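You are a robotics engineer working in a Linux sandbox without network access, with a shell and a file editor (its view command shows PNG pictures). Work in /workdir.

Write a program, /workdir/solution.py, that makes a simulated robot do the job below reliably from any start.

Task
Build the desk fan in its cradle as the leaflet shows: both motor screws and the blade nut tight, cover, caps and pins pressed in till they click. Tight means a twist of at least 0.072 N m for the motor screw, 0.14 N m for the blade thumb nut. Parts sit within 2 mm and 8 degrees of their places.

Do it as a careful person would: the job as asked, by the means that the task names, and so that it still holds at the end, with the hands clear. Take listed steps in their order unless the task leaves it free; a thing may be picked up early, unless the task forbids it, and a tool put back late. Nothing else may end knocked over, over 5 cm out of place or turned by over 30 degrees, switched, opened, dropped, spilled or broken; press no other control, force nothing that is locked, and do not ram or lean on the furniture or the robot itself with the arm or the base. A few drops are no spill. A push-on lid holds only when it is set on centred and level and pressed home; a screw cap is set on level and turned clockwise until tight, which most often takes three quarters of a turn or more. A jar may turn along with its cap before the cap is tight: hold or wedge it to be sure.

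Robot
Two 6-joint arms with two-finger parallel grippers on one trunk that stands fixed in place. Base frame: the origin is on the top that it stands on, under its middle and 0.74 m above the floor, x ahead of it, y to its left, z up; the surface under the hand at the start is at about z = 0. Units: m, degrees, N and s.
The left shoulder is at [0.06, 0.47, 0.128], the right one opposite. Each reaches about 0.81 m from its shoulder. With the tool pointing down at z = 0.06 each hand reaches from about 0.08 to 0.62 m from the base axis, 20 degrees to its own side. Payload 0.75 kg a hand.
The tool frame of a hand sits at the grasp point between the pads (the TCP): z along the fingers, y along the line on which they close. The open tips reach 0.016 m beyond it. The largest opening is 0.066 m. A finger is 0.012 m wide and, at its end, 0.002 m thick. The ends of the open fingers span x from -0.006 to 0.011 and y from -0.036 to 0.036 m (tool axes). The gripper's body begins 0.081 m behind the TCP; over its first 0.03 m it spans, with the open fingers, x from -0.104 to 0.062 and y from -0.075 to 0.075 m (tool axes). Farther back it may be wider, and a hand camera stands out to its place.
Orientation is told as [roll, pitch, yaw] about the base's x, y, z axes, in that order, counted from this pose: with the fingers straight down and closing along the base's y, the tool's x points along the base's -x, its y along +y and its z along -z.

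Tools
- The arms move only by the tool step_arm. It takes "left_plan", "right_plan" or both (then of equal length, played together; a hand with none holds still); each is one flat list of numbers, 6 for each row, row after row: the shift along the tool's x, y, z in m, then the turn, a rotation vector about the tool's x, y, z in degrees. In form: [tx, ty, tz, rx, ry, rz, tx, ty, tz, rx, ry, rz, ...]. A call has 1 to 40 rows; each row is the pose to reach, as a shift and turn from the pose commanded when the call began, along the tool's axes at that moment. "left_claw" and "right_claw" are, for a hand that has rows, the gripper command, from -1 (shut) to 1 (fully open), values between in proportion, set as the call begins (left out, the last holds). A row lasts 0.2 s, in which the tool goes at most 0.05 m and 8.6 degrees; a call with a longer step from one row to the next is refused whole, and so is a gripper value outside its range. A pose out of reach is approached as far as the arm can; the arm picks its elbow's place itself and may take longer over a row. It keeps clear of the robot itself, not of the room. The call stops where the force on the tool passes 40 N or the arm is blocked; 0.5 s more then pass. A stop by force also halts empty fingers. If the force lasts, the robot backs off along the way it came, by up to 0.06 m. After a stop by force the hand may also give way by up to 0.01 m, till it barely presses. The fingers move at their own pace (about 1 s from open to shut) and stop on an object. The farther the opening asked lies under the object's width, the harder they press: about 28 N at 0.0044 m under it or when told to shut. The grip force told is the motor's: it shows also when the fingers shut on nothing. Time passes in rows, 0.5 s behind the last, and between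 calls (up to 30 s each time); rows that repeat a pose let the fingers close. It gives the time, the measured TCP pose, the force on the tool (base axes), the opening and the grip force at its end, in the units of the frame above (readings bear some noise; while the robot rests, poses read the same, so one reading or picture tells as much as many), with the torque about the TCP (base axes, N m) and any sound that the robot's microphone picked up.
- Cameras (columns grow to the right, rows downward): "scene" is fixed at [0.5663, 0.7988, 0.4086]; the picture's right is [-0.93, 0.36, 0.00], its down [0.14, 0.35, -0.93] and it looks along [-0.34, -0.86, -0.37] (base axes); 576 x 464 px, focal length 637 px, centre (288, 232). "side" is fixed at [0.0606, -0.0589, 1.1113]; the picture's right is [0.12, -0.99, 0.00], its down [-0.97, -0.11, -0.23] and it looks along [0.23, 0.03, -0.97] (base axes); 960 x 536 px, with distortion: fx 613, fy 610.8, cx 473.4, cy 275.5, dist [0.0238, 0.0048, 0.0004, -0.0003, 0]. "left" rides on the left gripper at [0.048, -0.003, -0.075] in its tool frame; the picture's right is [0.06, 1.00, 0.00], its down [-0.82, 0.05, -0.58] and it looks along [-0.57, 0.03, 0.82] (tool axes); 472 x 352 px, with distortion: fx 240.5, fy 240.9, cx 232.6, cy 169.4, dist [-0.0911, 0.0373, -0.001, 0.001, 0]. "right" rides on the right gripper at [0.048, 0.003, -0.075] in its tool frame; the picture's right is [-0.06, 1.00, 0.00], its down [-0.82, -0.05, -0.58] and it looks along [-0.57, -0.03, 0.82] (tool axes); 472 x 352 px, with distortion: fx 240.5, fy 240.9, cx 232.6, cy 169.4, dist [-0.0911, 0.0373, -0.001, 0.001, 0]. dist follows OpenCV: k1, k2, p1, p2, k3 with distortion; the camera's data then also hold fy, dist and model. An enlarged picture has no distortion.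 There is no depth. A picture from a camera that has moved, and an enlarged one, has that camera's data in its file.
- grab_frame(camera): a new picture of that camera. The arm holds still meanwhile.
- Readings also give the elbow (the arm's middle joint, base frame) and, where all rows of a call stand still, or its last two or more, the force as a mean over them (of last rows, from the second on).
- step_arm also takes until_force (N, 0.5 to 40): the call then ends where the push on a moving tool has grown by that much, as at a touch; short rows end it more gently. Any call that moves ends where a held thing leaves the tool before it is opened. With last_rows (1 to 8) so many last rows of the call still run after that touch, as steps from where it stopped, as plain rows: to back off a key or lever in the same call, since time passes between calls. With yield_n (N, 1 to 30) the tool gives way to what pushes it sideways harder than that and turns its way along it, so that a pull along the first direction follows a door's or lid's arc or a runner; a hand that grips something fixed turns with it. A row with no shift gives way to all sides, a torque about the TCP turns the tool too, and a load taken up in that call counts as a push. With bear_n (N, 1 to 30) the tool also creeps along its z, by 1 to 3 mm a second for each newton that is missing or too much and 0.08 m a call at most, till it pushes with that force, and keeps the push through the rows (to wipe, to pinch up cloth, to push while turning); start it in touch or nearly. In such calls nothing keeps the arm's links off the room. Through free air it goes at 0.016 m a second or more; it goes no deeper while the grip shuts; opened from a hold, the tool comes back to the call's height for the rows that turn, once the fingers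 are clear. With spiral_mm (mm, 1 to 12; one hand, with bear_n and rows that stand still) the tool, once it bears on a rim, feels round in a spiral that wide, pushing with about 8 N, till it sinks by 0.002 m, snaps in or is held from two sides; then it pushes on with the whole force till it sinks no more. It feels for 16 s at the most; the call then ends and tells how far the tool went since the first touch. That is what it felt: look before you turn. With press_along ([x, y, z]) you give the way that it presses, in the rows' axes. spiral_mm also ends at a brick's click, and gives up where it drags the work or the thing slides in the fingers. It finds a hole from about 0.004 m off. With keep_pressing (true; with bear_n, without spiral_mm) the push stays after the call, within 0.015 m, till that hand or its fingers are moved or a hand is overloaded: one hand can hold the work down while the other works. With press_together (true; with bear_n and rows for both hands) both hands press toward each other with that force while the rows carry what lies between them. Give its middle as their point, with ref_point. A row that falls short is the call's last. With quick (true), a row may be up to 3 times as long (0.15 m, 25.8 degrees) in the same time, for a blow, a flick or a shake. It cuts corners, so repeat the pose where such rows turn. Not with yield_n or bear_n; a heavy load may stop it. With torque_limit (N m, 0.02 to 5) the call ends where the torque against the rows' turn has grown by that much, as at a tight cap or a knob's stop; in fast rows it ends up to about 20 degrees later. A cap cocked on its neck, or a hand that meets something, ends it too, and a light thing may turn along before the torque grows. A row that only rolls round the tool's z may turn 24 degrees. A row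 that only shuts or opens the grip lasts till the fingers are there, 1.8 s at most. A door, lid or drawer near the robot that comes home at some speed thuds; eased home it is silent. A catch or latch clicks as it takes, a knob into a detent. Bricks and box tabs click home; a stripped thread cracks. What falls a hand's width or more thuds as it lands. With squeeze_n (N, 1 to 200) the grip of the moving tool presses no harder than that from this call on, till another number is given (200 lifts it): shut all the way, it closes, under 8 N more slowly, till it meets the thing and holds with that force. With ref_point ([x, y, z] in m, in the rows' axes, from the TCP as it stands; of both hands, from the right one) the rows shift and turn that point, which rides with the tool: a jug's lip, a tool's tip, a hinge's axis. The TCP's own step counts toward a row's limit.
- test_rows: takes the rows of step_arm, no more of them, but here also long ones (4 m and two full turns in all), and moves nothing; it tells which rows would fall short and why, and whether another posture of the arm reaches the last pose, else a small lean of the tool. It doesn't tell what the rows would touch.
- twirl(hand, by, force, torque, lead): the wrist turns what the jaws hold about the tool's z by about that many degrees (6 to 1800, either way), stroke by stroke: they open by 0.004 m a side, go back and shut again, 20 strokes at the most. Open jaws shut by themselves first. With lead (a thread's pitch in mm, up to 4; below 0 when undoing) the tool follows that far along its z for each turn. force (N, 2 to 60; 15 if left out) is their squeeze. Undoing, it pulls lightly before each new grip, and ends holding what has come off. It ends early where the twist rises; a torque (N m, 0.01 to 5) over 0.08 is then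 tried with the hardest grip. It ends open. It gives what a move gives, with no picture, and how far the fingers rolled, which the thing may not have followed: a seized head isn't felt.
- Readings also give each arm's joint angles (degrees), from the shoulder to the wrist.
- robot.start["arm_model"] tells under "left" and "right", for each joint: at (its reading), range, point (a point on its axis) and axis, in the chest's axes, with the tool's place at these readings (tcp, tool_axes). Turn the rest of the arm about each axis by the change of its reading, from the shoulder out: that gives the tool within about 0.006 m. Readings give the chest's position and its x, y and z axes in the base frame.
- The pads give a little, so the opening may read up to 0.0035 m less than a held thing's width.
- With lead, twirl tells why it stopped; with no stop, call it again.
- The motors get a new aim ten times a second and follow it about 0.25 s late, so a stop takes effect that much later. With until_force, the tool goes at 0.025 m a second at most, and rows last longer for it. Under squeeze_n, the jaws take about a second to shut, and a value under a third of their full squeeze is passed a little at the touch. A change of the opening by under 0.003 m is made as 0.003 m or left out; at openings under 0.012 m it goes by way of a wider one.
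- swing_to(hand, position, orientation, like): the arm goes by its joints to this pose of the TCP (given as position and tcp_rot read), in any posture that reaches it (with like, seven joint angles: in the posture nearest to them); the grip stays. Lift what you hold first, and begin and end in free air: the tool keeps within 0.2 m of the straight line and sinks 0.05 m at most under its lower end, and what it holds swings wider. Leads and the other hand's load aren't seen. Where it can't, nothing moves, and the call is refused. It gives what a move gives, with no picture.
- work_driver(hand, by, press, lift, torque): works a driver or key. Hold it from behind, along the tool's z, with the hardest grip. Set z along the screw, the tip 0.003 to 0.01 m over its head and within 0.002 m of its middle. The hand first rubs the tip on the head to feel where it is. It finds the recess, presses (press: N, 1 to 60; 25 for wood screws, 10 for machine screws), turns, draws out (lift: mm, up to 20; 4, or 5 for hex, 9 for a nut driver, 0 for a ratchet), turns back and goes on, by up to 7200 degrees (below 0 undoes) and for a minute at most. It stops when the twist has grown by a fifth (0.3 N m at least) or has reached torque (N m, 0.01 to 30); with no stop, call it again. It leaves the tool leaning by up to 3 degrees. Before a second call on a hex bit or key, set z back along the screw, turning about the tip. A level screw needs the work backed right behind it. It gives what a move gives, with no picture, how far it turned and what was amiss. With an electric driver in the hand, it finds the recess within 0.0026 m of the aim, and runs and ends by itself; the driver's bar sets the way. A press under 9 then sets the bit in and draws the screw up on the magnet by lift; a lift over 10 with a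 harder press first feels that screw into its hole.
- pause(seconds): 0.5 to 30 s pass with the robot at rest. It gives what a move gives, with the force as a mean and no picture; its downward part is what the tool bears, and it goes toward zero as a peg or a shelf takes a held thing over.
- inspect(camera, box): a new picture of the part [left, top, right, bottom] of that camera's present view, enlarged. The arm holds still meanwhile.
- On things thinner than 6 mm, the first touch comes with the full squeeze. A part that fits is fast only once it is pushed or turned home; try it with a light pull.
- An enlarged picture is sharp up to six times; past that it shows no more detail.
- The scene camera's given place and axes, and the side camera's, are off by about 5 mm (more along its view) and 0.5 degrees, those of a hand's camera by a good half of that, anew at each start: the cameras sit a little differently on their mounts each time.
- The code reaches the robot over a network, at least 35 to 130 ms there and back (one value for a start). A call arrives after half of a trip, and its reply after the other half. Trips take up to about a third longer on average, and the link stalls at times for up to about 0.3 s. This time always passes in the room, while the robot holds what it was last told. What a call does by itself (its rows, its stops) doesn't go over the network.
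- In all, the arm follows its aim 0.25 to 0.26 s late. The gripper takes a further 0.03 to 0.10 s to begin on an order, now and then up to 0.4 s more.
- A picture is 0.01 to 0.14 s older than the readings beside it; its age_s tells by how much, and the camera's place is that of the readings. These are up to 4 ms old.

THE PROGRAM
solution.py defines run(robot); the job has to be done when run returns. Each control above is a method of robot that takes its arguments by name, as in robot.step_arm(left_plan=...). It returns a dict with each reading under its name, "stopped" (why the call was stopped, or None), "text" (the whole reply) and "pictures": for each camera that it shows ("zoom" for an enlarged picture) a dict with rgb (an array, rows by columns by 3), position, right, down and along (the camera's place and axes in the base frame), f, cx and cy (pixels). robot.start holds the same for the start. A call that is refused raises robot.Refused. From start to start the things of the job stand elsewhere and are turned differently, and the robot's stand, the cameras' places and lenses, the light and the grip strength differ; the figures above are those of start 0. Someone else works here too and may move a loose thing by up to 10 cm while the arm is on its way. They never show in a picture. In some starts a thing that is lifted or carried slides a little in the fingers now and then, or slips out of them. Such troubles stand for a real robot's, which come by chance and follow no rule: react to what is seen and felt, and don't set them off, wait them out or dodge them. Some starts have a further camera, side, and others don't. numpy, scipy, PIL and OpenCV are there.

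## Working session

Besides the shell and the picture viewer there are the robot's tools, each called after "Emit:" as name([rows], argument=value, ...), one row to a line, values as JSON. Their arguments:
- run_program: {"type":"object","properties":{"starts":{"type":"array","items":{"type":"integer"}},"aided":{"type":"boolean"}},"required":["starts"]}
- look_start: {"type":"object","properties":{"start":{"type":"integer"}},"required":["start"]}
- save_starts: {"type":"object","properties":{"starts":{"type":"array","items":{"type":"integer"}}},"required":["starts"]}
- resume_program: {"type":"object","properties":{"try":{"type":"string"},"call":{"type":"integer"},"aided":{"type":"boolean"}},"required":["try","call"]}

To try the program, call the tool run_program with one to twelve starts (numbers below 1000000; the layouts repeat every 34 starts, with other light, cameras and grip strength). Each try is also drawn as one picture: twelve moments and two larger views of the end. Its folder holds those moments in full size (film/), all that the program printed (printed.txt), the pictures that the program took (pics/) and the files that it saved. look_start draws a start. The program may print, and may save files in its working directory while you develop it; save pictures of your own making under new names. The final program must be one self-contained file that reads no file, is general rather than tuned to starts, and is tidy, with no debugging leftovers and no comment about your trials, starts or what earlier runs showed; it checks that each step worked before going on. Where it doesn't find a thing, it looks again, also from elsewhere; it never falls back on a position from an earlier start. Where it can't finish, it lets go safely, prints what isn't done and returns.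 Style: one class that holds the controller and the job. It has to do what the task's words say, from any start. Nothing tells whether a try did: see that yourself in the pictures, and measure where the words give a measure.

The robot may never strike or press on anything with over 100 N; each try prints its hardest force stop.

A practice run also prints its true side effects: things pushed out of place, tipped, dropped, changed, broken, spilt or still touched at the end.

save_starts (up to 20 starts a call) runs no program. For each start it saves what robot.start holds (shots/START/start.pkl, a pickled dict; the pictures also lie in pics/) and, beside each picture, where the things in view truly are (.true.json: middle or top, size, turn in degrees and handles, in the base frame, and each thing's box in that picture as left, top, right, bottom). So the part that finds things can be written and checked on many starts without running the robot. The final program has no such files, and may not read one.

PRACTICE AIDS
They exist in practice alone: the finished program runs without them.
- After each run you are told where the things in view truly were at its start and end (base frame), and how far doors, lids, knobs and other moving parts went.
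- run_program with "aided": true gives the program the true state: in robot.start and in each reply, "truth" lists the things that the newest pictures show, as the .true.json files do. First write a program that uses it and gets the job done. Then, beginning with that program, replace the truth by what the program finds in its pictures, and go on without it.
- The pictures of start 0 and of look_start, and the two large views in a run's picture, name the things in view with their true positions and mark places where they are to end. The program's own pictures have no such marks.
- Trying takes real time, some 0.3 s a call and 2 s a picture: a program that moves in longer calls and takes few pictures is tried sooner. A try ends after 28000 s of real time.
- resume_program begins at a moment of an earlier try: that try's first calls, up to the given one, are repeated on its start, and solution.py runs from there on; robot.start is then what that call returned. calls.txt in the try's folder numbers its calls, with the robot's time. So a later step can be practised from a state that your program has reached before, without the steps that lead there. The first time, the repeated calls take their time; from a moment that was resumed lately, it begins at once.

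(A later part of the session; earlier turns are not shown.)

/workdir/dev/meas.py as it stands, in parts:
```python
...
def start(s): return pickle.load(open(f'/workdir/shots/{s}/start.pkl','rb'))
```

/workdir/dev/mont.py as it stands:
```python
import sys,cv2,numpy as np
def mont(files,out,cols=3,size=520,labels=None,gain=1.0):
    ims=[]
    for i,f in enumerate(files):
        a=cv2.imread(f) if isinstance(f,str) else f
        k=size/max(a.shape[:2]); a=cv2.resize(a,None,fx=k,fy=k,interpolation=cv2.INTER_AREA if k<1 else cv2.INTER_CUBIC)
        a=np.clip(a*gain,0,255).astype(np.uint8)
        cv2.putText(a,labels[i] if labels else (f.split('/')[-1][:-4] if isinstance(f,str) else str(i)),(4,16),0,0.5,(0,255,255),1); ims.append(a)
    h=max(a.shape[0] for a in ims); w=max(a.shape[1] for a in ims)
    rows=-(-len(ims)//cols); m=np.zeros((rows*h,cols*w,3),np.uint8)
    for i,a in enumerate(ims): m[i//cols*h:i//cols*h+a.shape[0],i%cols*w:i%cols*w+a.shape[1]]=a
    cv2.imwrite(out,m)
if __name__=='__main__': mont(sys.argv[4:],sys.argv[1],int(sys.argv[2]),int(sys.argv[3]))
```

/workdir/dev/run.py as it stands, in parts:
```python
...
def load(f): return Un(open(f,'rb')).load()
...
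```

View /workdir/v/a.png

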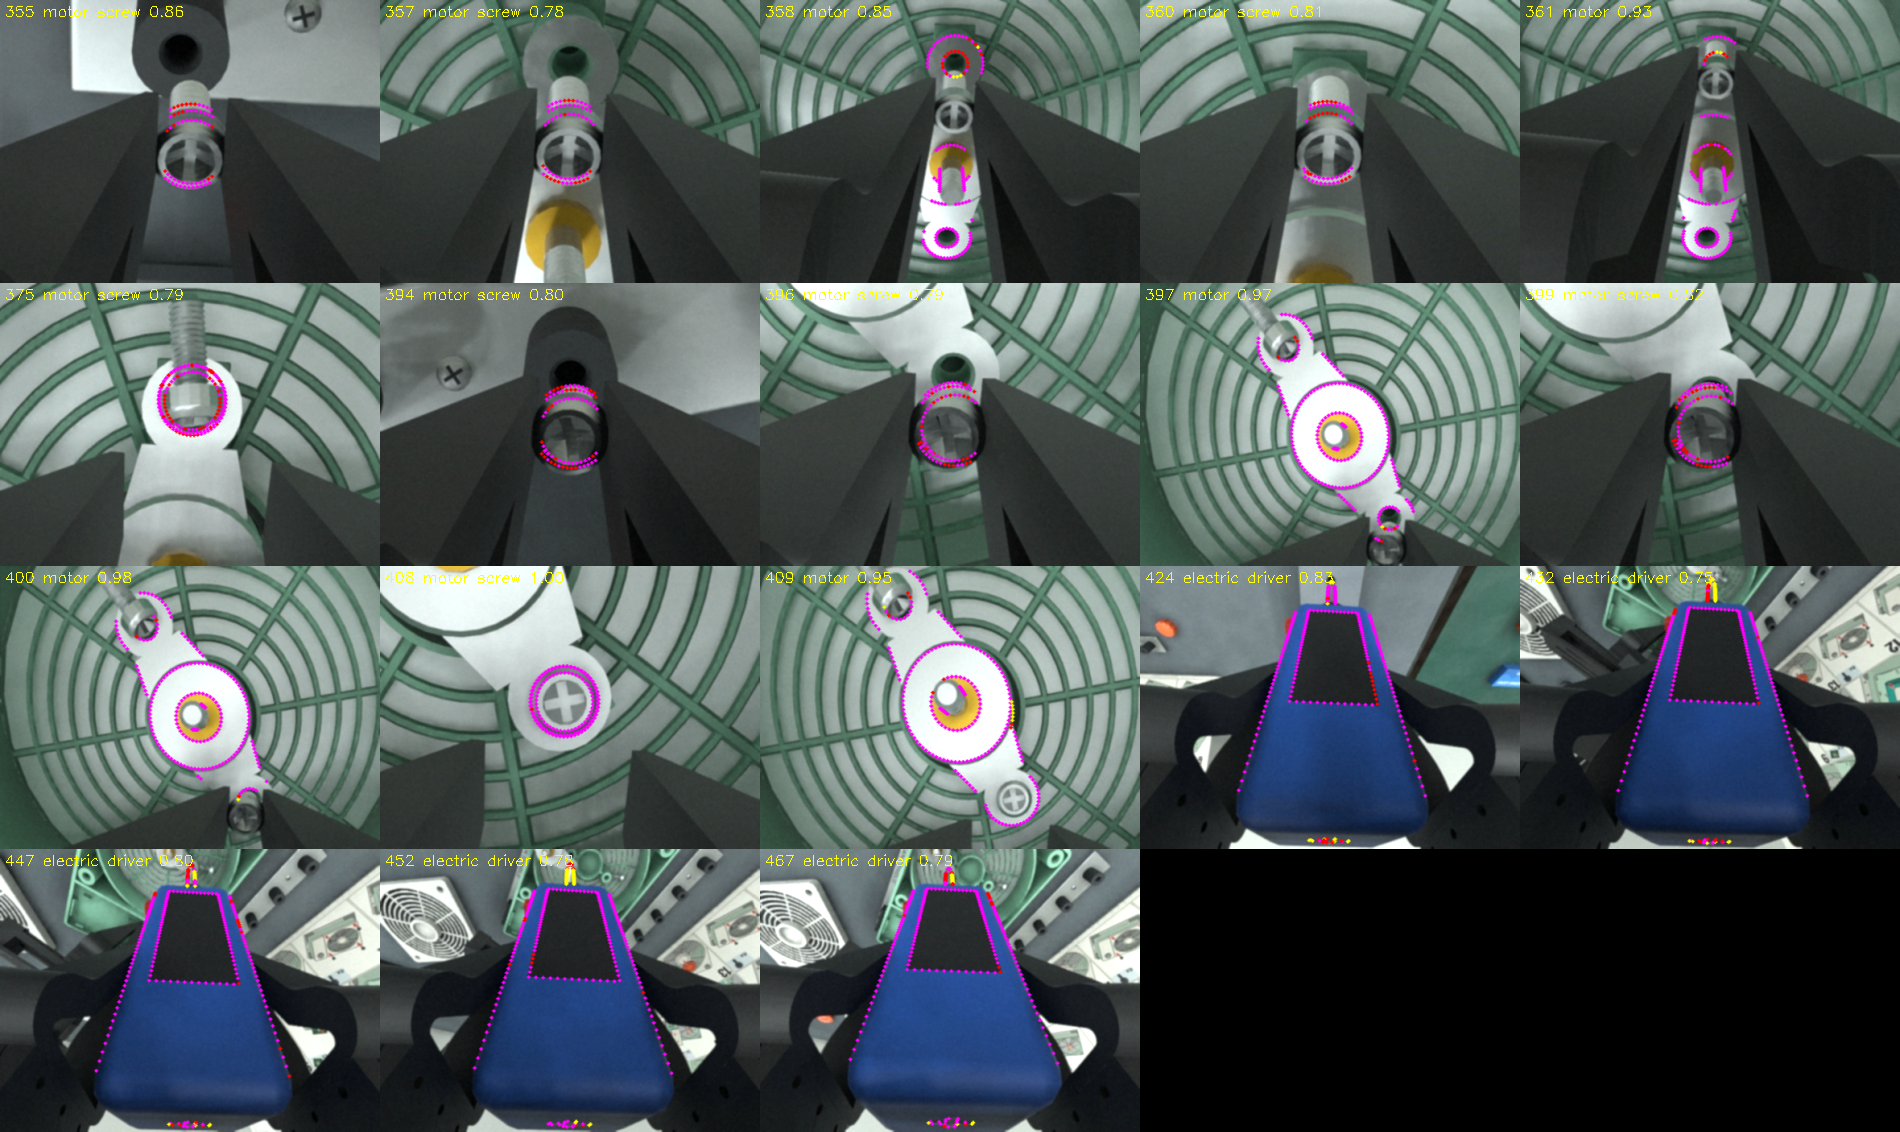

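```bash
cd /workdir; dev/lq 064_start2/ 22; echo; tail -3 runs/064_start2/joints.txt; tail -4 runs/064_start2/calls.txt | cut -c1-300; echo; dev/lq 064_start18 24; cat dev/ol.py; cat dev/py
```

```text
227 right park 26 0 -27.661 -56.806 39.677 -67.393 125.779 -173.936 50.0 -18.0 112.0 0.0 80.0 0.0 -27.62 -56.844 38.931 -67.263 125.766 -174.313 -149.754 -107.603 171.626 17.658 137.672 -119.592
228 left go_and_see 10 0 -54.9 41.74 65.635 36.52 88.621 30.87 -29.613 38.375 58.599 -12.611 92.45 38.128 -29.688 38.36 59.325 -12.566 92.214 38.004 -29.559 37.361 58.836 -12.527 92.282 38.184
230 left park 9 0 -29.688 38.36 59.325 -12.566 92.214 38.004 -50.0 -18.0 112.0 0.0 80.0 0.0 -49.957 -18.777 112.324 -0.058 79.739 0.06 -50.071 -19.007 112.419 0.204 79.782 -0.049
229 366.6 s inspect
230 371.0 s step_arm
231 372.1 s step_arm
232 374.2 s step_arm

[234 405s 427r] examine [-150.21  193.54    0.64] -> None
[235 411s 443r] TROUBLE no free way for the right arm
[235 411s 443r] Traceback (most recent call last):
  File "/workdir/dev/run.py", line 88, in run
    try: fn(robot)
  File "solution.py", line 6, in run
    job(robot,limit=4)
  File "/workdir/dev/run.py", line 153, in job
    log('=====',name); step()
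  File "fan", line 1722, in survey
    self.find_pins(pictures)
  File "fan", line 1355, in find_pins
    pose = self.examine(middle)
  File "/workdir/dev/run.py", line 82, in g
    r=f(s,*a,**k); log(name,*show(s,r,*a,**k)); return r
  File "fan", line 1340, in examine
    if self.go_and_see(arm, middle, 0.15, 0.06, slant, 7)]
  File "fan", line 1027, in go_and_see
    self.travel(arm, best[1], rest=3)
  File "fan", line 647, in travel
    path = self.spread_out(arm, self.route(arm, goal), 0.04)
  File "fan", line 586, in route
    raise Trouble(f"no free way for the {arm.name} arm")
run.Trouble: no free way for the right arm
"""offline helpers for the world-frame code"""
import sys; sys.path.insert(0,'/workdir/dev')
import run
from run import *
from mont import mont
from scipy.spatial import cKDTree
import inspect as _i
B=FanBuilder.__new__(FanBuilder)
def ck(name):
    b=FanBuilder.__new__(FanBuilder); b.__dict__.update(pickle.load(open(f'/workdir/ck/{name}.pkl','rb'))[1]); return b
def defaults(fn): return {k:v.default for k,v in _i.signature(fn).parameters.items()}
def overlay(p,items,scale=1,gain=1.0,crop=None,screens=(),rad=14):
    im=cv2.resize(np.clip(p.image*gain,0,255).astype(np.uint8)[:,:,::-1],None,fx=scale,fy=scale,interpolation=cv2.INTER_CUBIC).copy(); al=[]
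    for m,X in items:
        P,D,W=B.edges(m,X,p,screens)
        if not len(P): continue
        u,n,s=B.outline(p,X,P,D); o,c=B.match(p,u,n,W,np.maximum(0.7e-3*s,1.5)); al.append(u)
        for a,oo,cc,ss in zip(u,o,c,s):
            ok=cc>2.5 and abs(oo)<3*np.hypot(.25,.08e-3*ss)
            cv2.circle(im,tuple(np.round(((a+.5)*scale-.5)*16).astype(int)),rad,(255,0,255) if ok else (0,0,255) if cc>2.5 else (0,255,255),-1,cv2.LINE_AA,4)
    if crop is not None and al:
        u=np.vstack(al)*scale; lo=np.maximum(u.min(0)-crop,0).astype(int); hi=(u.max(0)+crop).astype(int); im=im[lo[1]:hi[1],lo[0]:hi[0]]
    return im.copy()
def rgb(p,gain=1): return np.clip(p.image*gain,0,255).astype(np.uint8)[:,:,::-1].copy()
def refine(fn,par,free,views,reach=(1.5,1.0,0.7,0.5,0.5),slack=(30,30,30,8,8,8),sig=2.0):
    """views: list of [pictures, pose]; fits the parameters named in free together with the poses"""
    par=dict(par); p0=np.array([par[k] for k in free],float)
    for rc in reach:
        m=fn(**par); ms=[fn(**dict(par,**{k:par[k]+1e-3})) for k in free]
        H=np.eye(len(free))/sig**2; g=(p0-[par[k] for k in free])/sig**2
        for v in views:
            r=B.fit(m,v[0],v[1],slack,rc); v[1]=r.pose; v[2:]=[r]
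            A=[];b=[];w=[]
            for p in v[0]:
                P,D,W=B.edges(m,v[1],p)
                if not len(P): continue
                u,n,s=B.outline(p,v[1],P,D); o,c=B.match(p,u,n,W,np.maximum(rc*1e-3*s,1.5))
                cols=[]
                for m2 in ms:
                    P2,_,_=B.edges(m2,v[1],p); d,i=cKDTree(P2).query(P)
                    u2=B.project(p,apply(v[1],P2[i]))[0]; cols.append(np.where(d<2e-5,((u2-u)*n).sum(1)/s*1e6,0))
                for k in range(6):
                    e=np.zeros(6); e[k]=1e-6; u2=B.project(p,apply(v[1]@motion(e),P))[0]; cols.append(((u2-u)*n).sum(1)/s*1e6)
                A.append(np.array(cols).T); b.append(o/s*1e3); nz=np.hypot(.25/s*1e3,.08)
                w.append(np.clip((c-1)/4,0,1)*np.clip(1-(o/s*1e3/np.maximum(rc,4*nz))**2,0,1)**2/(3*nz)**2)
            if not A: continue
            A=np.vstack(A);b=np.concatenate(b);w=np.concatenate(w); N=A.T@(A*w[:,None]); r=A.T@(w*b); k=len(free)
            N[k:,k:]+=np.diag(1/(np.array(slack)*np.r_[1,1,1,[17.45]*3])**2)
            S=N[:k,k:]@np.linalg.inv(N[k:,k:]); H+=N[:k,:k]-S@N[k:,:k]; g=g+r[:k]-S@r[k:]
        d=np.linalg.solve(H,g)
        for k,x in zip(free,d): par[k]+=float(x)
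    sd=np.sqrt(np.diag(np.linalg.inv(H)))
    print(', '.join(f'{k}={par[k]:.2f}({s:.2f})' for k,s in zip(free,sd)),'| share',[round(float(v[2].share),2) for v in views])
    return par
def unpack(p): p.image=p.image.astype(np.float32); return p
def closeups(name,starts=(0,5)):
    return [(t,unpack(p)) for S in starts for t,p in pickle.load(open(f'/workdir/data/close{S}.pkl','rb')) if name in t['name']]
def survey(S): return [unpack(p) for p in pickle.load(open(f'/workdir/data/sv{S}.pkl','rb'))]
def rect(p,X,z,xr,yr,s=0.15,grid=10,gain=1.0):
    xs=np.arange(xr[0],xr[1],s); ys=np.arange(yr[1],yr[0],-s)
    G=np.stack(np.meshgrid(xs,ys),-1); P=np.concatenate([G,np.full(G.shape[:2]+(1,),z)],-1)/1000
    u=B.project(p,apply(X,P))[0].astype(np.float32)
    im=np.clip(cv2.remap(p.image,u,None,cv2.INTER_CUBIC)[:,:,::-1]*gain,0,255).astype(np.uint8).copy(); o=im.copy()
    if grid:
        for x in np.arange(np.ceil(xr[0]/grid)*grid,xr[1],grid):
            i=int(round((x-xr[0])/s)); cv2.line(o,(i,0),(i,len(ys)),(0,0,255),1); [cv2.putText(m,'%g'%x,(i+2,len(ys)-4),0,0.4,(0,255,255)) for m in(im,o)]
        for y in np.arange(np.ceil(yr[0]/grid)*grid,yr[1],grid):
            i=int(round((yr[1]-y)/s)); cv2.line(o,(0,i),(len(xs),i),(0,0,255),1); [cv2.putText(m,'%g'%y,(2,i-2),0,0.4,(0,255,255)) for m in(im,o)]
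    return cv2.addWeighted(im,0.75,o,0.25,0)
def ray(p,u):
    C=inverse(p.view); return C[:3,3],unit(C[:3,:3]@np.r_[(np.array(u)-p.centre)/p.f,1])
def tri(*obs):
    A=np.zeros((3,3)); b=np.zeros(3)
    for p,u in obs:
        o,d=ray(p,u); M=np.eye(3)-np.outer(d,d); A+=M; b+=M@o
    return np.linalg.solve(A,b)
def bp(p,u,z):
    o,d=ray(p,u); return o+d*(z-o[2])/d[2]
def ck(name):
    b=FanBuilder.__new__(FanBuilder); b.__dict__.update(load(f'/workdir/ck/{name}.pkl')[1]); return b
def rundir(r=None): return sorted(glob.glob(f'/workdir/runs/{r or ""}*'))[-1]
def pic(n,r=None):
    p=load(f'{rundir(r)}/p/{int(n):04d}.pkl'); p.image=cv2.imdecode(p.image,1).astype(np.float32); return p
def shown(p,gain=1.2,raw=False):
    im=rgb(p,gain)
    if not raw:
        for n,(r,sc,g) in p.fits.items():
            o=overlay(p,[(MODELS[n],r.pose)],gain=gain,screens=sc,rad=28); m=(o!=rgb(p,gain)).any(2); im[m]=o[m]
    return im
def world(S):
    """an offline builder on a saved start, with the things from the truth"""
    from truths import truth
    st=pickle.load(open(f'/workdir/shots/{S}/start.pkl','rb')); b=FanBuilder(SimpleNamespace(start=st)); off=truth(S)[1]
    for a in b.arms:
        a.errors[:2]=-off[:2]-(-.293,.02); a.base,a.zeros,a.mount=b.geometry(a,a.errors); a.read=PARKED*(a.side,1,1,1,1,1)
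    b.note_stands(); run.START=S; things_from_truth(b); return b
KEYS=dict(housing=HOUSING,eared=MOTOR,rotor=ROTOR,nut=NUT,pack=BATTERY,board=BOARD,cover=COVER,wheel=WHEEL,guard=GUARD,pin=PIN,hub=HUB)
def true_at(S,P):
    from truths import truth
    k=next(k for k,p in KEYS.items() if p is P); return [t for t in truth(S)[0] if k in t['name']]
DATA=(0,5,7,10,12,18,21,1,6,9)
def mosaic(P,z,xr=(-330,420),yr=(-600,600),cell=2.0):
    xs=np.arange(xr[1],xr[0],-cell); ys=np.arange(yr[1],yr[0],-cell)
    G=np.stack(np.meshgrid(xs,ys,indexing='ij'),-1); Q=np.concatenate([G,np.full(G.shape[:2]+(1,),z)],-1)*MM
    out=np.zeros(G.shape[:2]+(3,),np.uint8); best=np.zeros(G.shape[:2])
    for p in P:
        u,d=B.project(p,Q); h,w=p.image.shape[:2]; C=inverse(p.view)[:3,3]
        ok=(u[...,0]>1)&(u[...,1]>1)&(u[...,0]<w-2)&(u[...,1]<h-2)&(d>.02)
        ok[ok]=~B.behind_fingers(p,Q[ok]); v=ok*unit(C-Q)[...,2]
        im=cv2.remap(cv2.GaussianBlur(p.image,(0,0),max(.3,cell*MM*p.f/C[2]*.35)),u.astype(np.float32),None,cv2.INTER_LINEAR); m=v>best; out[m]=np.clip(im[m][:,::-1],0,255); best[m]=v[m]
    return out,lambda x,y:(int(round((yr[1]-y)/cell)),int(round((xr[1]-x)/cell)))
def draw_blocks(im,px,blocks,col=(0,0,255)):
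    for x,y,yaw,a,b_,r,top in blocks:
        Q=apply(lying(x,y,yaw),np.c_[oblong(-a,a,-b_,b_,r),np.zeros(76)]); cv2.polylines(im,[np.array([px(*q[:2]) for q in Q],np.int32)],True,col,1)
def surveyed(S):
    b=world(S); b.things=b.things[:1]; b.blocks={k:v for k,v in b.blocks.items() if not k[-1].isdigit() or 'driver' in k}; P=survey(S)
    Q=[p for p in P if inverse(p.view)[0,3]>0.02 and abs(inverse(p.view)[1,3])<.33]; b.note_leaflet(Q); return b,P
def staged(S):
    """offline builder with the leaflet and the pins as they were seen"""
    b=world(S); P=survey(S); b.note_leaflet([p for p in P if inverse(p.view)[0,3]>0.02 and abs(inverse(p.view)[1,3])<.33])
    f=f'/workdir/data/pinposes{S}.pkl'
    if not os.path.exists(f):
        if os.path.exists(f'/workdir/data/pins{S}.pkl'): X=[(t['w'],B.pin_seen([unpack(p) for p in ps[:2]],t['w'],9)) for t,ps in pickle.load(open(f'/workdir/data/pins{S}.pkl','rb'))]
        else: X=[(t['w'],B.pin_fits(b.views_of(t['w'],P)[0],t['w'],4,[(t['w'][2]/MM,t['tilt'])])[0].pose) for t in true_at(S,PIN)]
        pickle.dump([x if x is None else shift(*w-apply(x,(0,0,.016)))@x for w,x in X],open(f,'wb'))
    for t,X in zip([t for t in b.things if t.part is PIN],pickle.load(open(f,'rb'))):
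        if X is not None: b.note_thing(t,X)
    return b
def why(b,t,grasps=None,n=2):
    rows=[]
    for a in b.arms:
        for k,g in enumerate(grasps or b.grasps(t)):
            T=t.pose@g; Q=[posture(a.base,X) for X in (T,T@shift(z=-.05),raised(T,.025))]
            if any(q is None for q in Q): continue
            w=t.part.width+t.part.spare; body,fing=(x.min()/MM for x in b.clearance(a,Q,w,None,[t.name],True))
            rows.append((min(body-8,fing+.5),body,fing,a,Q,w,k,180-tilt(T)))
    out=[]
    for m,body,fing,a,Q,w,k,tl in sorted(rows,key=lambda r:-r[0])[:n]:
        c,r=b.balls(a,Q,w,None); nb=len(BODY); names=[x for x in b.blocks if x!=t.name]
        G=np.array([(b.gaps(c,blocks=b.blocks[x])-r).min(0) for x in names])
        out.append(f'{a.name[0]}{k} lean {tl:.0f} body {body:.0f} {names[G[:,1:nb].min(1).argmin()]} fing {fing:.1f} {names[G[:,nb:].min(1).argmin()]}')
    return f'{len(rows)} reach; '+' | '.join(out)
#!/bin/bash
# runs python from stdin inside dev with ol imported
cd /workdir/dev; (echo "from ol import *"; cat) > /workdir/dev/_t.py; python3 /workdir/dev/_t.py "$@"grep: /workdir/runs/064_start2/solution.py/log.txt: Not a directory
```

```bash
cd /workdir; dev/lq 064_start23 400 | sed -n '/===== finding the parts/,$p' | cut -c1-120 | head -120
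```

```text
[80 207s 100r] ===== finding the parts
[202 356s 401r] examine [  39.39 -351.88    7.06] -> [  39.39 -352.21    5.38] tilt 76 share 0.86 n 146 moved
[206 366s 407r] examine [ -58.39 -144.69    5.71] -> [ -58.27 -144.33    5.  ] tilt 80 share 0.95 n 141 moved
[210 374s 416r] examine [15.28 39.08 12.04] -> [15.05 39.17 13.  ] tilt 80 share 0.98 n 144 moved
[213 384s 422r] examine [ 65.57 367.47  10.98] -> None
[217 393s 430r] examine [-109.59  175.76    2.67] -> None
[222 407s 437r] examine [131.69 -64.18  16.13] -> None
[227 421s 444r] examine [142.7  109.85  27.05] -> [133.29 113.38   1.15] tilt 98 share 0.78 n 121 moved
[228 424s 444r] ===== clearing the cradle
[228 424s 444r] >> set_aside push pin 15
[228 424s 448r] >> pick push pin 15 left rough lean 0 at [28.84 46.8  10.22]
[243 447s 459r] lower 0.4 off [ 0.59 -0.08 -0.97  0.37  0.2   0.17] xy [0.96 0.45]
[246 452s 461r] >> find push pin 15
[250 459s 465r] examine [-139.6    45.58    6.  ] -> [-138.05   44.15    5.  ] tilt 80 share 0.97 n 150 moved
[251 462s 466r] ===== housing
[251 462s 466r] >> pick housing 1 left  lean 0 at [-52.43 268.68   0.55]
[265 481s 475r] >> insert housing [0. 0. 8. 0. 0. 0.]
[280 500s 485r] settle 1.19
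[283 504s 488r] lower 0.1 off [-0.5   1.43  0.14  0.14  0.1  -0.05] xy [-0.5   1.43]
[288 510s 491r] ===== motor
[288 510s 491r] >> pick motor 5 left  lean 0 at [114.8  204.4    0.23]
[306 537s 502r] >> insert motor [-0.48 29.77 11.    0.    0.    0.15]
[326 559s 515r] lower 0.2 off [-0.55  0.44  0.17 -0.07  0.05 -0.07] xy [-0.55  0.45]
[332 566s 519r] ===== setting the motor screws
[332 566s 520r] >> pick motor screw 11 left  lean 10 at [133.05 100.    21.  ]
[346 586s 529r] settle 1.77
[349 589s 531r] >> insert motor screw [25.44 29.42 24.26  0.    0.   -0.11]
[363 603s 541r] lower -0.6 off [-0.51  0.73 -0.6   0.17  0.29  0.09] xy [-0.5   0.74]
[368 608s 545r] >> pick motor screw 12 left  lean 10 at [133.05  60.    21.  ]
[380 622s 550r] settle 1.57
[383 625s 552r] >> insert motor screw [-26.54  28.51  24.13   0.01   0.02 -98.87]
[402 652s 569r] lower -0.8 off [-1.55  0.72 -0.75  0.08  0.56  0.07] xy [0.93 1.43]
[408 659s 573r] ===== tightening the motor screws
[408 659s 573r] >> pick electric driver 0 left  lean 14 at [ -4.5 424.    6. ]
[429 696s 590r] press [-0.3, -0.4]
[447 720s 609r] press [-2.4, -4.3, -5.7, -6.7]
[466 746s 635r] press [0.4, -1.2, -3.3, -6.9, -7.1]
[473 759s 644r] >> insert electric driver [ -4.47 424.74   6.48   0.     0.     0.  ]
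[488 776s 653r] settle 1.70
[492 785s 658r] lower -0.2 off [-0.28  0.43 -0.21  0.29  0.03 -0.32] xy [-0.28  0.43]
[496 793s 660r] ===== rotor
[500 799s 663r] >> pick rotor 4 right  lean 0 at [ 236.27 -296.51    0.92]
[515 818s 671r] >> insert rotor [  0.74  29.15  38.3   -0.47   0.23 144.17]
[517 825s 675r] check_load rotor w 0.024 share 0.66 n 151 moved [-0.73  0.17  0.26 -0.11  0.22  0.95] ERR [-0.8  1.6  1.
[518 825s 676r] locate housing 1 True share 0.63 n 363 moved [ 0.03  0.12  0.37  0.15  0.14 -0.25] ERR [-0.3 -0.3 -0.1]
[527 835s 683r] lower -0.2 off [-0.22  0.83 -0.17  0.04 -0.01 -0.03] xy [-0.31 -0.81]
[533 841s 687r] ===== blade nut
[533 841s 687r] >> pick blade nut 9 left  lean 0 at [201.66 338.81   0.51]
[546 858s 694r] >> insert blade nut [ 1.11 28.98 53.29 -0.07  0.03 82.71]
[562 876s 707r] lower 0.9 off [-0.31  0.68  0.92  0.16  0.08 -0.32] xy [-0.71 -0.23]
[634 988s 772r] TROUBLE stopped in row 7 (left hand): the torque grew by the amount asked; the commanded pose is now the
[640 995s 777r] tighten True
[644 1001s 780r] ===== battery
[644 1001s 780r] >> set_aside battery 6
[644 1001s 780r] TROUBLE the fingers can't get at the battery
[644 1001s 780r] >> recover
[648 1007s 782r] >> find battery 6
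[650 1010s 783r] locate battery 6 False share 0.07 n 11 moved [ 0.03  0.36 -0.99  0.48  0.02  1.94] ERR [-34.   75.7  -0
[657 1017s 788r] >> set_aside battery 6
[657 1017s 788r] >> pick battery 6 left rough lean 0 at [136.71 284.54   0.45]
[675 1042s 798r] lower 0.3 off [ 0.17 -0.43  0.32 -0.1   0.05  0.09] xy [ 0.17 -0.43]
[678 1047s 799r] >> pick battery 6 right  lean 0 at [-170.  120.    0.]
[692 1065s 805r] settle 1.34
[695 1068s 806r] >> insert battery [-29.42 -72.15  46.14   0.24   0.05   0.25]
[704 1078s 813r] lower -0.3 off [ 0.86 -0.11 -0.32  0.08 -0.13 -0.09] xy [ 0.86 -0.11]
[710 1084s 816r] ===== speed board
[710 1084s 816r] >> pick speed board 7 right  lean 0 at [  48.87 -484.47    0.53]
[723 1101s 822r] >> insert speed board [ 38.35 -72.61  50.53  -0.01  -0.25   0.02]
[734 1114s 829r] lower 1.5 off [-0.4   0.27  1.52  0.3   0.14 -0.28] xy [-0.41  0.28]
[740 1119s 832r] ===== battery cover
[744 1129s 835r] >> pick battery cover 3 right  lean 1 at [ 184.01 -466.25    0.52]
[755 1145s 841r] settle 1.12
[758 1149s 842r] >> insert battery cover [  0.06 -71.19  49.43  -0.11  -0.24  -0.04]
[776 1173s 856r] lower 0.5 off [-1.    0.94  0.54  0.04 -0.11  0.05] xy [-1.    0.94]
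[789 1196s 867r] press [2.6, 1.9, 1.9, 1.9, 1.1]
[791 1199s 869r] thumb battery cover 3 True
[792 1200s 869r] ===== speed wheel cap
[792 1200s 869r] >> pick speed wheel cap 10 right  lean 10 at [-112.94 -501.11   -0.1 ]
[803 1215s 876r] >> insert speed wheel cap [ 37.98 -72.67  70.1   -0.02  -0.27 -40.04]
[820 1234s 887r] settle 1.22
[822 1237s 889r] lower 0.3 off [ 0.24 -0.49  0.27 -0.07 -0.31  0.5 ] xy [-0.13 -0.53]
[833 1252s 895r] press [3.8, 1.6, 0.4]
[835 1255s 898r] thumb speed wheel cap 10 True
[836 1256s 898r] ===== front guard
[839 1260s 900r] >> pick front guard 2 right  lean 0 at [ -37.71 -252.99   -0.25]
[849 1272s 906r] >> insert front guard [ 0.36 28.99 49.15 -0.11 -0.17 90.08]
[863 1291s 919r] lower 0.2 off [-0.27  0.16  0.23 -0.12 -0.13 -0.14] xy [-0.16 -0.28]
[868 1295s 923r] locate housing 1 False share 0.00 n 0 moved [0.   0.   0.13 0.   0.   0.  ] ERR [ 0.5 -0.  -0.4]
[869 1297s 923r] ===== push pins
[869 1297s 923r] >> pick push pin 13 right  lean 30 at [  24.05 -354.48    1.44]
[886 1318s 932r] >> insert push pin [ 58.46  87.27  53.37   0.12  -0.15 -49.91]
[901 1339s 949r] settle 1.01
[904 1344s 954r] lower 0.3 off [ 1.3  -0.3   0.27  0.1  -0.82  0.25] xy [ 0.6  -1.19]
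[921 1369s 967r] press [-0.7, -1.3, -2.0, -8.7]
[923 1372s 969r] thumb push pin 13 True
[923 1372s 969r] >> set_aside push pin 14
[923 1372s 973r] >> pick push pin 14 right rough lean 10 at [ -50.74 -158.17    2.22]
[939 1403s 987r] lower 0.6 off [ 0.55  1.38  0.54  0.05  0.29 -0.06] xy [-0.97 -1.08]
[942 1407s 988r] >> find push pin 14
[947 1417s 994r] examine [-155.92  105.29    6.  ] -> [-153.15  106.39    7.59] tilt 80 share 0.70 n 82 moved
[947 1417s 994r] >> pick push pin 14 right  lean 20 at [-161.65  119.64    4.75]
[958 1434s 999r] settle 1.01
[961 1437s 1001r] >> insert push pin [-57.77 -29.3   52.92   0.17  -0.11 -89.91]
[971 1455s 1015r] lower 1.7 off [ 1.64 -0.52  1.73  0.47 -0.37  0.63] xy [-0.53 -1.64]
[981 1473s 1025r] press [1.8, 0.2, -2.7, -7.2]
[983 1476s 1027r] thumb push pin 14 True
[983 1476s 1028r] >> pick push pin 15 right  lean 30 at [-124.61   52.38    2.22]
[997 1493s 1035r] >> insert push pin [ 58.63 -29.13  53.29   0.12  -0.15 -49.91]
[1005 1507s 1047r] lower -0.2 off [ 0.21 -1.07 -0.18  0.29 -1.25  0.8 ] xy [-0.68 -0.85]
[1020 1530s 1061r] press [3.6, 0.0, -0.4, -0.8, -1.4, -7.2]
[1022 1533s 1063r] thumb push pin 15 True
[1022 1533s 1063r] >> set_aside push pin 16
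[1022 1533s 1063r] TROUBLE the fingers can't get at the push pin
[1022 1533s 1063r] >> recover
[1022 1533s 1063r] >> find push pin 16
[1027 1544s 1069r] examine [133.29 113.38   6.  ] -> [133.52 115.13   0.81] tilt 92 share 0.73 n 112 moved
[1027 1544s 1069r] >> set_aside push pin 16
[1027 1544s 1069r] TROUBLE the fingers can't get at the push pin
[1027 1544s 1069r] >> recover
[1027 1544s 1069r] >> find push pin 16
```

```bash
cd /workdir; grep -v "^ *[~^]*$" runs/064_start2/log.txt | sed -n '/finding the parts/,$p' | cut -c1-200 | head -30; awk '$1>=218' runs/064_start2/joints.txt | cut -c1-200; tail -18 runs/064_start2/calls.txt | tr '\n' ';'; echo; grep examine runs/064_start18/log.txt | head; tail -2 runs/064_start18/joints.txt
```

```text
[81 204s 103r] ===== finding the parts
[195 289s 206r] TEXT right hand out of reach, approached as far as the arm can: row 18 (row 18: joint 6 at its end (1 is at the shoulder); short by 0.011 m and 0.0 degrees)
[199 289s 227r] detect housing [-103.42  248.88    0.29    0.17    0.03    5.32]
[199 289s 233r] detect front guard [-153.19 -228.78   -0.29    0.01   -0.18   49.31]
[199 289s 253r] detect battery cover [  -4.47 -413.37    0.19    0.13   -0.22  -84.54]
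[199 289s 259r] detect rotor [ 147.49 -312.26    0.71    0.02   -0.03   31.84]
[199 289s 267r] detect motor [170.42 314.53   0.25  -0.03  -0.02 120.03]
[199 289s 274r] detect battery [ 34.2  169.95   0.     0.04  -0.4  161.25]
[199 289s 281r] detect speed board [  84.81 -144.03    0.41   -0.23    0.04  152.05]
[199 289s 284r] detect hub cap [ 246.56 -308.18    0.26   -0.08    0.03    0.  ]
[199 289s 289r] detect blade nut [ 67.54 247.84   0.45  -0.08  -0.    24.93]
[199 289s 293r] detect speed wheel cap [ 147.08 -312.91    0.48    0.03    0.04    0.  ]
[200 320s 397r] TEXT right hand out of reach, approached as far as the arm can: row 1 (row 1: joint 6 at its end (1 is at the shoulder); short by 0.026 m and 7.0 degrees)
[202 323s 400r] TEXT right hand out of reach, approached as far as the arm can: row 6 (row 6: joint 5 at its end (1 is at the shoulder); short by 0.031 m and 3.0 degrees)
[204 324s 405r] examine [  92.03 -198.35    5.32] -> None
[205 326s 405r] TEXT right hand out of reach, approached as far as the arm can: row 1 (row 1: joint 5 at its end (1 is at the shoulder); short by 0.023 m and 6.0 degrees)
[206 327s 406r] TEXT right hand out of reach, approached as far as the arm can: row 3 (row 3: joint 5 at its end (1 is at the shoulder); short by 0.029 m and 3.0 degrees)
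[209 333s 408r] TEXT right hand out of reach, approached as far as the arm can: row 6 (row 6: joint 5, 6 at its end (1 is at the shoulder); short by 0.038 m and 3.0 degrees)
[211 336s 412r] examine [146.64 202.04   4.87] -> [146.45 201.58   5.  ] tilt 80 share 0.88 n 148 moved
[212 339s 413r] TEXT right hand out of reach, approached as far as the arm can: row 1 (row 1: joint 5, 6 at its end (1 is at the shoulder); short by 0.045 m and 5.0 degrees)
[215 343s 415r] TEXT right hand out of reach, approached as far as the arm can: row 1 (row 1: joint 5, 6 at its end (1 is at the shoulder); short by 0.047 m and 5.0 degrees)
[217 346s 419r] examine [148.16 165.92   4.01] -> [148.39 165.96   5.  ] tilt 80 share 0.92 n 135 moved
[218 349s 421r] TEXT right hand out of reach, approached as far as the arm can: row 1 (row 1: joint 5, 6 at its end (1 is at the shoulder); short by 0.046 m and 5.0 degrees)
[221 353s 423r] TEXT right hand out of reach, approached as far as the arm can: row 1 (row 1: joint 5, 6 at its end (1 is at the shoulder); short by 0.044 m and 5.0 degrees)
[223 357s 429r] examine [154.74 176.64  15.8 ] -> [148.35 166.35   5.  ] tilt 80 share 0.94 n 136 moved
[224 360s 430r] TEXT right hand out of reach, approached as far as the arm can: row 1 (row 1: joint 5, 6 at its end (1 is at the shoulder); short by 0.047 m and 5.0 degrees)
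[227 363s 432r] TEXT right hand out of reach, approached as far as the arm can: row 1 (row 1: joint 5, 6 at its end (1 is at the shoulder); short by 0.045 m and 5.0 degrees)
[229 367s 438r] examine [134.39 201.85  20.2 ] -> [146.27 201.2    5.  ] tilt 80 share 0.91 n 139 moved
[231 372s 440r] TEXT right hand out of reach, approached as far as the arm can: row 1 (row 1: joint 5, 6 at its end (1 is at the shoulder); short by 0.046 m and 6.0 degrees)
[232 374s 441r] STOPPED step_arm stopped in row 8 (right hand): the force on the tool passed its limit at 49 N (the readings are from after the stop); the commanded pose is now the measured one
218 right park 26 0 -27.513 -57.049 39.672 -67.779 126.103 -174.403 50.0 -18.0 112.0 0.0 80.0 0.0 -27.476 -56.989 39.788 -67.61 125.965 -173.925 -144.984 -101.705 171.248 18.134 138.829 -116.527
219 left go_and_see 10 0 -39.581 33.448 74.038 0.809 65.965 75.859 -59.125 32.182 85.031 51.17 67.892 74.977 -59.037 32.278 85.069 51.22 67.744 74.654 -59.152 31.233 85.175 51.391 68.033 74.786
221 right park 26 0 -27.547 -56.926 39.827 -67.417 125.791 -173.964 50.0 -18.0 112.0 0.0 80.0 0.0 -27.595 -56.906 39.797 -67.381 125.799 -173.971 -145.97 -104.629 173.218 18.236 137.851 -116.707
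222 left go_and_see 15 0 -59.031 32.257 85.086 51.22 67.746 74.661 -34.821 41.7 54.621 -5.549 87.027 57.274 -34.793 41.815 53.82 -5.725 87.788 57.43 -34.715 41.764 54.181 -5.587 87.503 57.252
224 right park 26 0 -27.631 -56.852 39.763 -67.424 125.782 -173.955 50.0 -18.0 112.0 0.0 80.0 0.0 -27.63 -56.852 39.701 -67.347 125.785 -173.955 -147.243 -106.744 173.727 18.202 137.409 -117.412
225 left go_and_see 8 0 -34.79 41.872 53.717 -5.725 87.83 57.427 -54.993 41.921 65.771 36.548 88.61 30.817 -54.898 41.752 65.593 36.523 88.636 30.886 -55.063 41.831 66.109 36.758 88.607 30.782
227 right park 26 0 -27.661 -56.806 39.677 -67.393 125.779 -173.936 50.0 -18.0 112.0 0.0 80.0 0.0 -27.62 -56.844 38.931 -67.263 125.766 -174.313 -149.754 -107.603 171.626 17.658 137.672 -119.592
228 left go_and_see 10 0 -54.9 41.74 65.635 36.52 88.621 30.87 -29.613 38.375 58.599 -12.611 92.45 38.128 -29.688 38.36 59.325 -12.566 92.214 38.004 -29.559 37.361 58.836 -12.527 92.282 38.184
230 left park 9 0 -29.688 38.36 59.325 -12.566 92.214 38.004 -50.0 -18.0 112.0 0.0 80.0 0.0 -49.957 -18.777 112.324 -0.058 79.739 0.06 -50.071 -19.007 112.419 0.204 79.782 -0.049
215 342.9 s step_arm;216 345.7 s step_arm;217 345.7 s inspect;218 348.6 s step_arm;219 351.8 s step_arm;220 351.8 s inspect;221 352.6 s step_arm;222 356.8 s step_arm;223 356.9 s inspect;224 359.7 s step_arm;225 362.5 s step_arm;226 362.6 s inspect;227 363.4 s step_arm;228 366.6 s step_arm;229 366.6 s inspect;230 371.0 s step_arm;231 372.1 s step_arm;232 374.2 s step_arm;
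[217 381s 407r] examine [ 0.57 12.12 13.2 ] -> None
[223 386s 413r] examine [ 166.47 -122.6     7.06] -> [ 160.27 -123.41    9.44] tilt 79 share 0.81 n 123 moved
[228 393s 419r] examine [ 187.51 -321.28    4.09] -> None
[234 405s 427r] examine [-150.21  193.54    0.64] -> None
    pose = self.examine(middle)
  File "fan", line 1340, in examine
233 left go_and_see 19 0 -71.622 16.987 97.286 1.05 83.532 -29.421 -43.473 16.691 107.296 -35.524 78.603 -78.848 -43.554 16.703 106.981 -35.684 78.754 -78.576 -43.393 17.061 107.41 -35.919 78.566 -78.799
235 left park 18 0 -43.554 16.703 106.981 -35.684 78.754 -78.576 -50.0 -18.0 112.0 0.0 80.0 0.0 -50.019 -18.138 112.148 -0.172 80.034 -0.423 -50.098 -18.383 112.307 -0.055 80.198 0.078
```

```bash
cd /workdir; awk '$1>=185 && $1<=206 && $2=="right" {printf "%s %s %s n=%s |", $1,$2,$3,$4; for(i=6;i<=29;i++){printf " %.0f",$i; if((i-5)%6==0) printf " |"}; print ""}' runs/064_start2/joints.txt; echo; awk '$2=="right" {printf "%s %s %s n=%s |", $1,$2,$3,$4; for(i=6;i<=29;i++){printf " %.0f",$i; if((i-5)%6==0) printf " |"}; print ""}' runs/064_start18/joints.txt | tail -5;  grep -c "out of reach" runs/06*/log.txt; grep  "out of reach" runs/064_start{18,23,21,12,0}/log.txt | cut -c1-220 | head -20; python3 - <<'E'
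import pickle
s=pickle.load(open('/workdir/shots/0/start.pkl','rb'))
for j in s['arm_model']['right']['joints'] if 'joints' in s['arm_model']['right'] else s['arm_model']['right'].items(): print(j)
E
```

```text
185 right go_and_see n=10 | -15 -22 121 -15 91 -50 | -4 3 91 -21 85 -99 | -5 3 91 -20 85 -99 | -4 3 90 -21 85 -99 |
190 right go_and_see n=7 | -5 3 91 -20 85 -99 | -5 40 41 -18 95 -111 | -4 40 42 -18 95 -110 | -4 40 41 -19 95 -110 |
195 right go_and_see n=22 | -4 40 42 -18 95 -110 | -24 -47 126 -16 96 -127 | -68 -66 124 5 95 -164 | -63 -52 127 4 92 -167 |
200 right go_and_see n=23 | -68 -66 124 5 95 -164 | 28 4 121 10 34 -126 | -70 -66 124 6 95 -165 | -54 -100 247 51 23 -162 |
203 right go_and_see n=32 | -70 -66 124 6 95 -165 | 46 0 133 -55 26 -145 | -42 -76 88 -37 125 -145 | -108 -49 217 142 -49 -120 |
206 right park n=19 | -42 -76 88 -37 125 -145 | 50 -18 112 0 80 0 | -55 -85 104 -28 126 -139 | -117 -113 161 30 134 -131 |

222 right go_and_see n=41 | -79 -63 81 -12 130 -138 | 45 47 47 -15 100 13 | -80 -70 87 -12 130 -138 | -164 -182 182 46 149 -145 |
225 right go_and_see n=35 | -80 -70 87 -12 130 -138 | 13 13 103 1 56 -86 | -60 -95 141 -21 112 -123 | -109 -71 249 73 -5 -111 |
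227 right go_and_see n=24 | -60 -95 141 -21 112 -123 | 38 25 99 -45 72 -50 | -56 -104 128 -37 130 -128 | -139 -112 234 100 19 -97 |
229 right park n=21 | -56 -104 128 -37 130 -128 | 50 -18 112 0 80 0 | -56 -104 127 -38 131 -129 | -130 -130 177 50 136 -127 |
232 right park n=25 | -56 -104 127 -38 131 -129 | 50 -18 112 0 80 0 | -28 -73 44 -91 99 -176 | -121 -139 237 -56 152 -101 |
runs/060_start5/log.txt:0
runs/061_start5/log.txt:0
runs/062_start5/log.txt:0
runs/063_start10/log.txt:0
runs/063_start21/log.txt:0
runs/063_start7/log.txt:0
runs/064_start0/log.txt:0
runs/064_start12/log.txt:0
runs/064_start18/log.txt:11
runs/064_start2/log.txt:13
runs/064_start21/log.txt:0
runs/064_start23/log.txt:0
runs/064_start18/log.txt:[208 345s 223r] TEXT right hand out of reach, approached as far as the arm can: row 16 (row 16: joint 6 at its end (1 is at the shoulder); short by 0.008 m and 0.0 degrees)
runs/064_start18/log.txt:[213 376s 402r] TEXT right hand out of reach, approached as far as the arm can: row 1 (row 1: the arm can't take that pose from this posture; short by 0.02 m and 6.0 degrees)
runs/064_start18/log.txt:[215 379s 404r] TEXT right hand out of reach, approached as far as the arm can: row 6 (row 6: joint 5 at its end (1 is at the shoulder); short by 0.048 m and 6.0 degrees)
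runs/064_start18/log.txt:[218 383s 408r] TEXT right hand out of reach, approached as far as the arm can: row 4 (row 4: joint 5 at its end (1 is at the shoulder); short by 0.012 m and 3.0 degrees)
runs/064_start18/log.txt:[219 384s 408r] TEXT right hand out of reach, approached as far as the arm can: row 1 (row 1: joint 5 at its end (1 is at the shoulder); short by 0.022 m and 6.0 degrees)
runs/064_start18/log.txt:[221 385s 410r] TEXT right hand out of reach, approached as far as the arm can: row 1 (row 1: joint 5 at its end (1 is at the shoulder); short by 0.045 m and 7.0 degrees)
runs/064_start18/log.txt:[222 386s 410r] TEXT right hand out of reach, approached as far as the arm can: row 2 (row 2: joint 5 at its end (1 is at the shoulder); short by 0.038 m and 1.0 degrees)
runs/064_start18/log.txt:[224 389s 415r] TEXT right hand out of reach, approached as far as the arm can: row 1 (row 1: joint 5 at its end (1 is at the shoulder); short by 0.025 m and 1.0 degrees)
runs/064_start18/log.txt:[227 393s 418r] TEXT right hand out of reach, approached as far as the arm can: row 3 (row 3: joint 2, 5 at its end (1 is at the shoulder); short by 0.037 m and 4.0 degrees)
runs/064_start18/log.txt:[229 394s 419r] TEXT right hand out of reach, approached as far as the arm can: row 1 (row 1: joint 2, 5 at its end (1 is at the shoulder); short by 0.041 m and 4.0 degrees)
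runs/064_start18/log.txt:[232 400s 422r] TEXT right hand out of reach, approached as far as the arm can: row 9 (row 9: joint 6 at its end (1 is at the shoulder); short by 0.008 m and 1.0 degrees)
('at', [50.66, 9.15, 0.0, 80.59, 0.1, 90.98, 50.29])
('range', [[-175.0, 175.0], [-104.0, 70.0], [0.0, 0.0], [2.0, 178.0], [-175.0, 175.0], [-105.0, 126.0], [-175.0, 175.0]])
('point', [[0.06, -0.47, -0.048], [0.06, -0.47, 0.0], [0.06, -0.47, 0.0], [0.1275, -0.3876, 0.2867], [0.2543, -0.233, 0.2876], [0.3177, -0.1556, 0.2881], [0.3167, -0.1565, 0.1834]])
('axis', [[0.0, 0.0, 1.0], [-0.7734, 0.634, 0.0], [0.0, 0.0, 0.0], [-0.7734, 0.634, 0.0], [0.634, 0.7733, 0.0045], [-0.7734, 0.634, 0.0017], [-0.0093, -0.0086, -0.9999]])
('slides', [False, False, False, False, False, False, False])
('tcp', [0.3159, -0.1574, 0.0884])
('tool_axes', [[-0.9999, -0.0055, 0.0086], [-0.0056, 0.9999, -0.0086], [-0.0085, -0.0086, -0.9999]])
```

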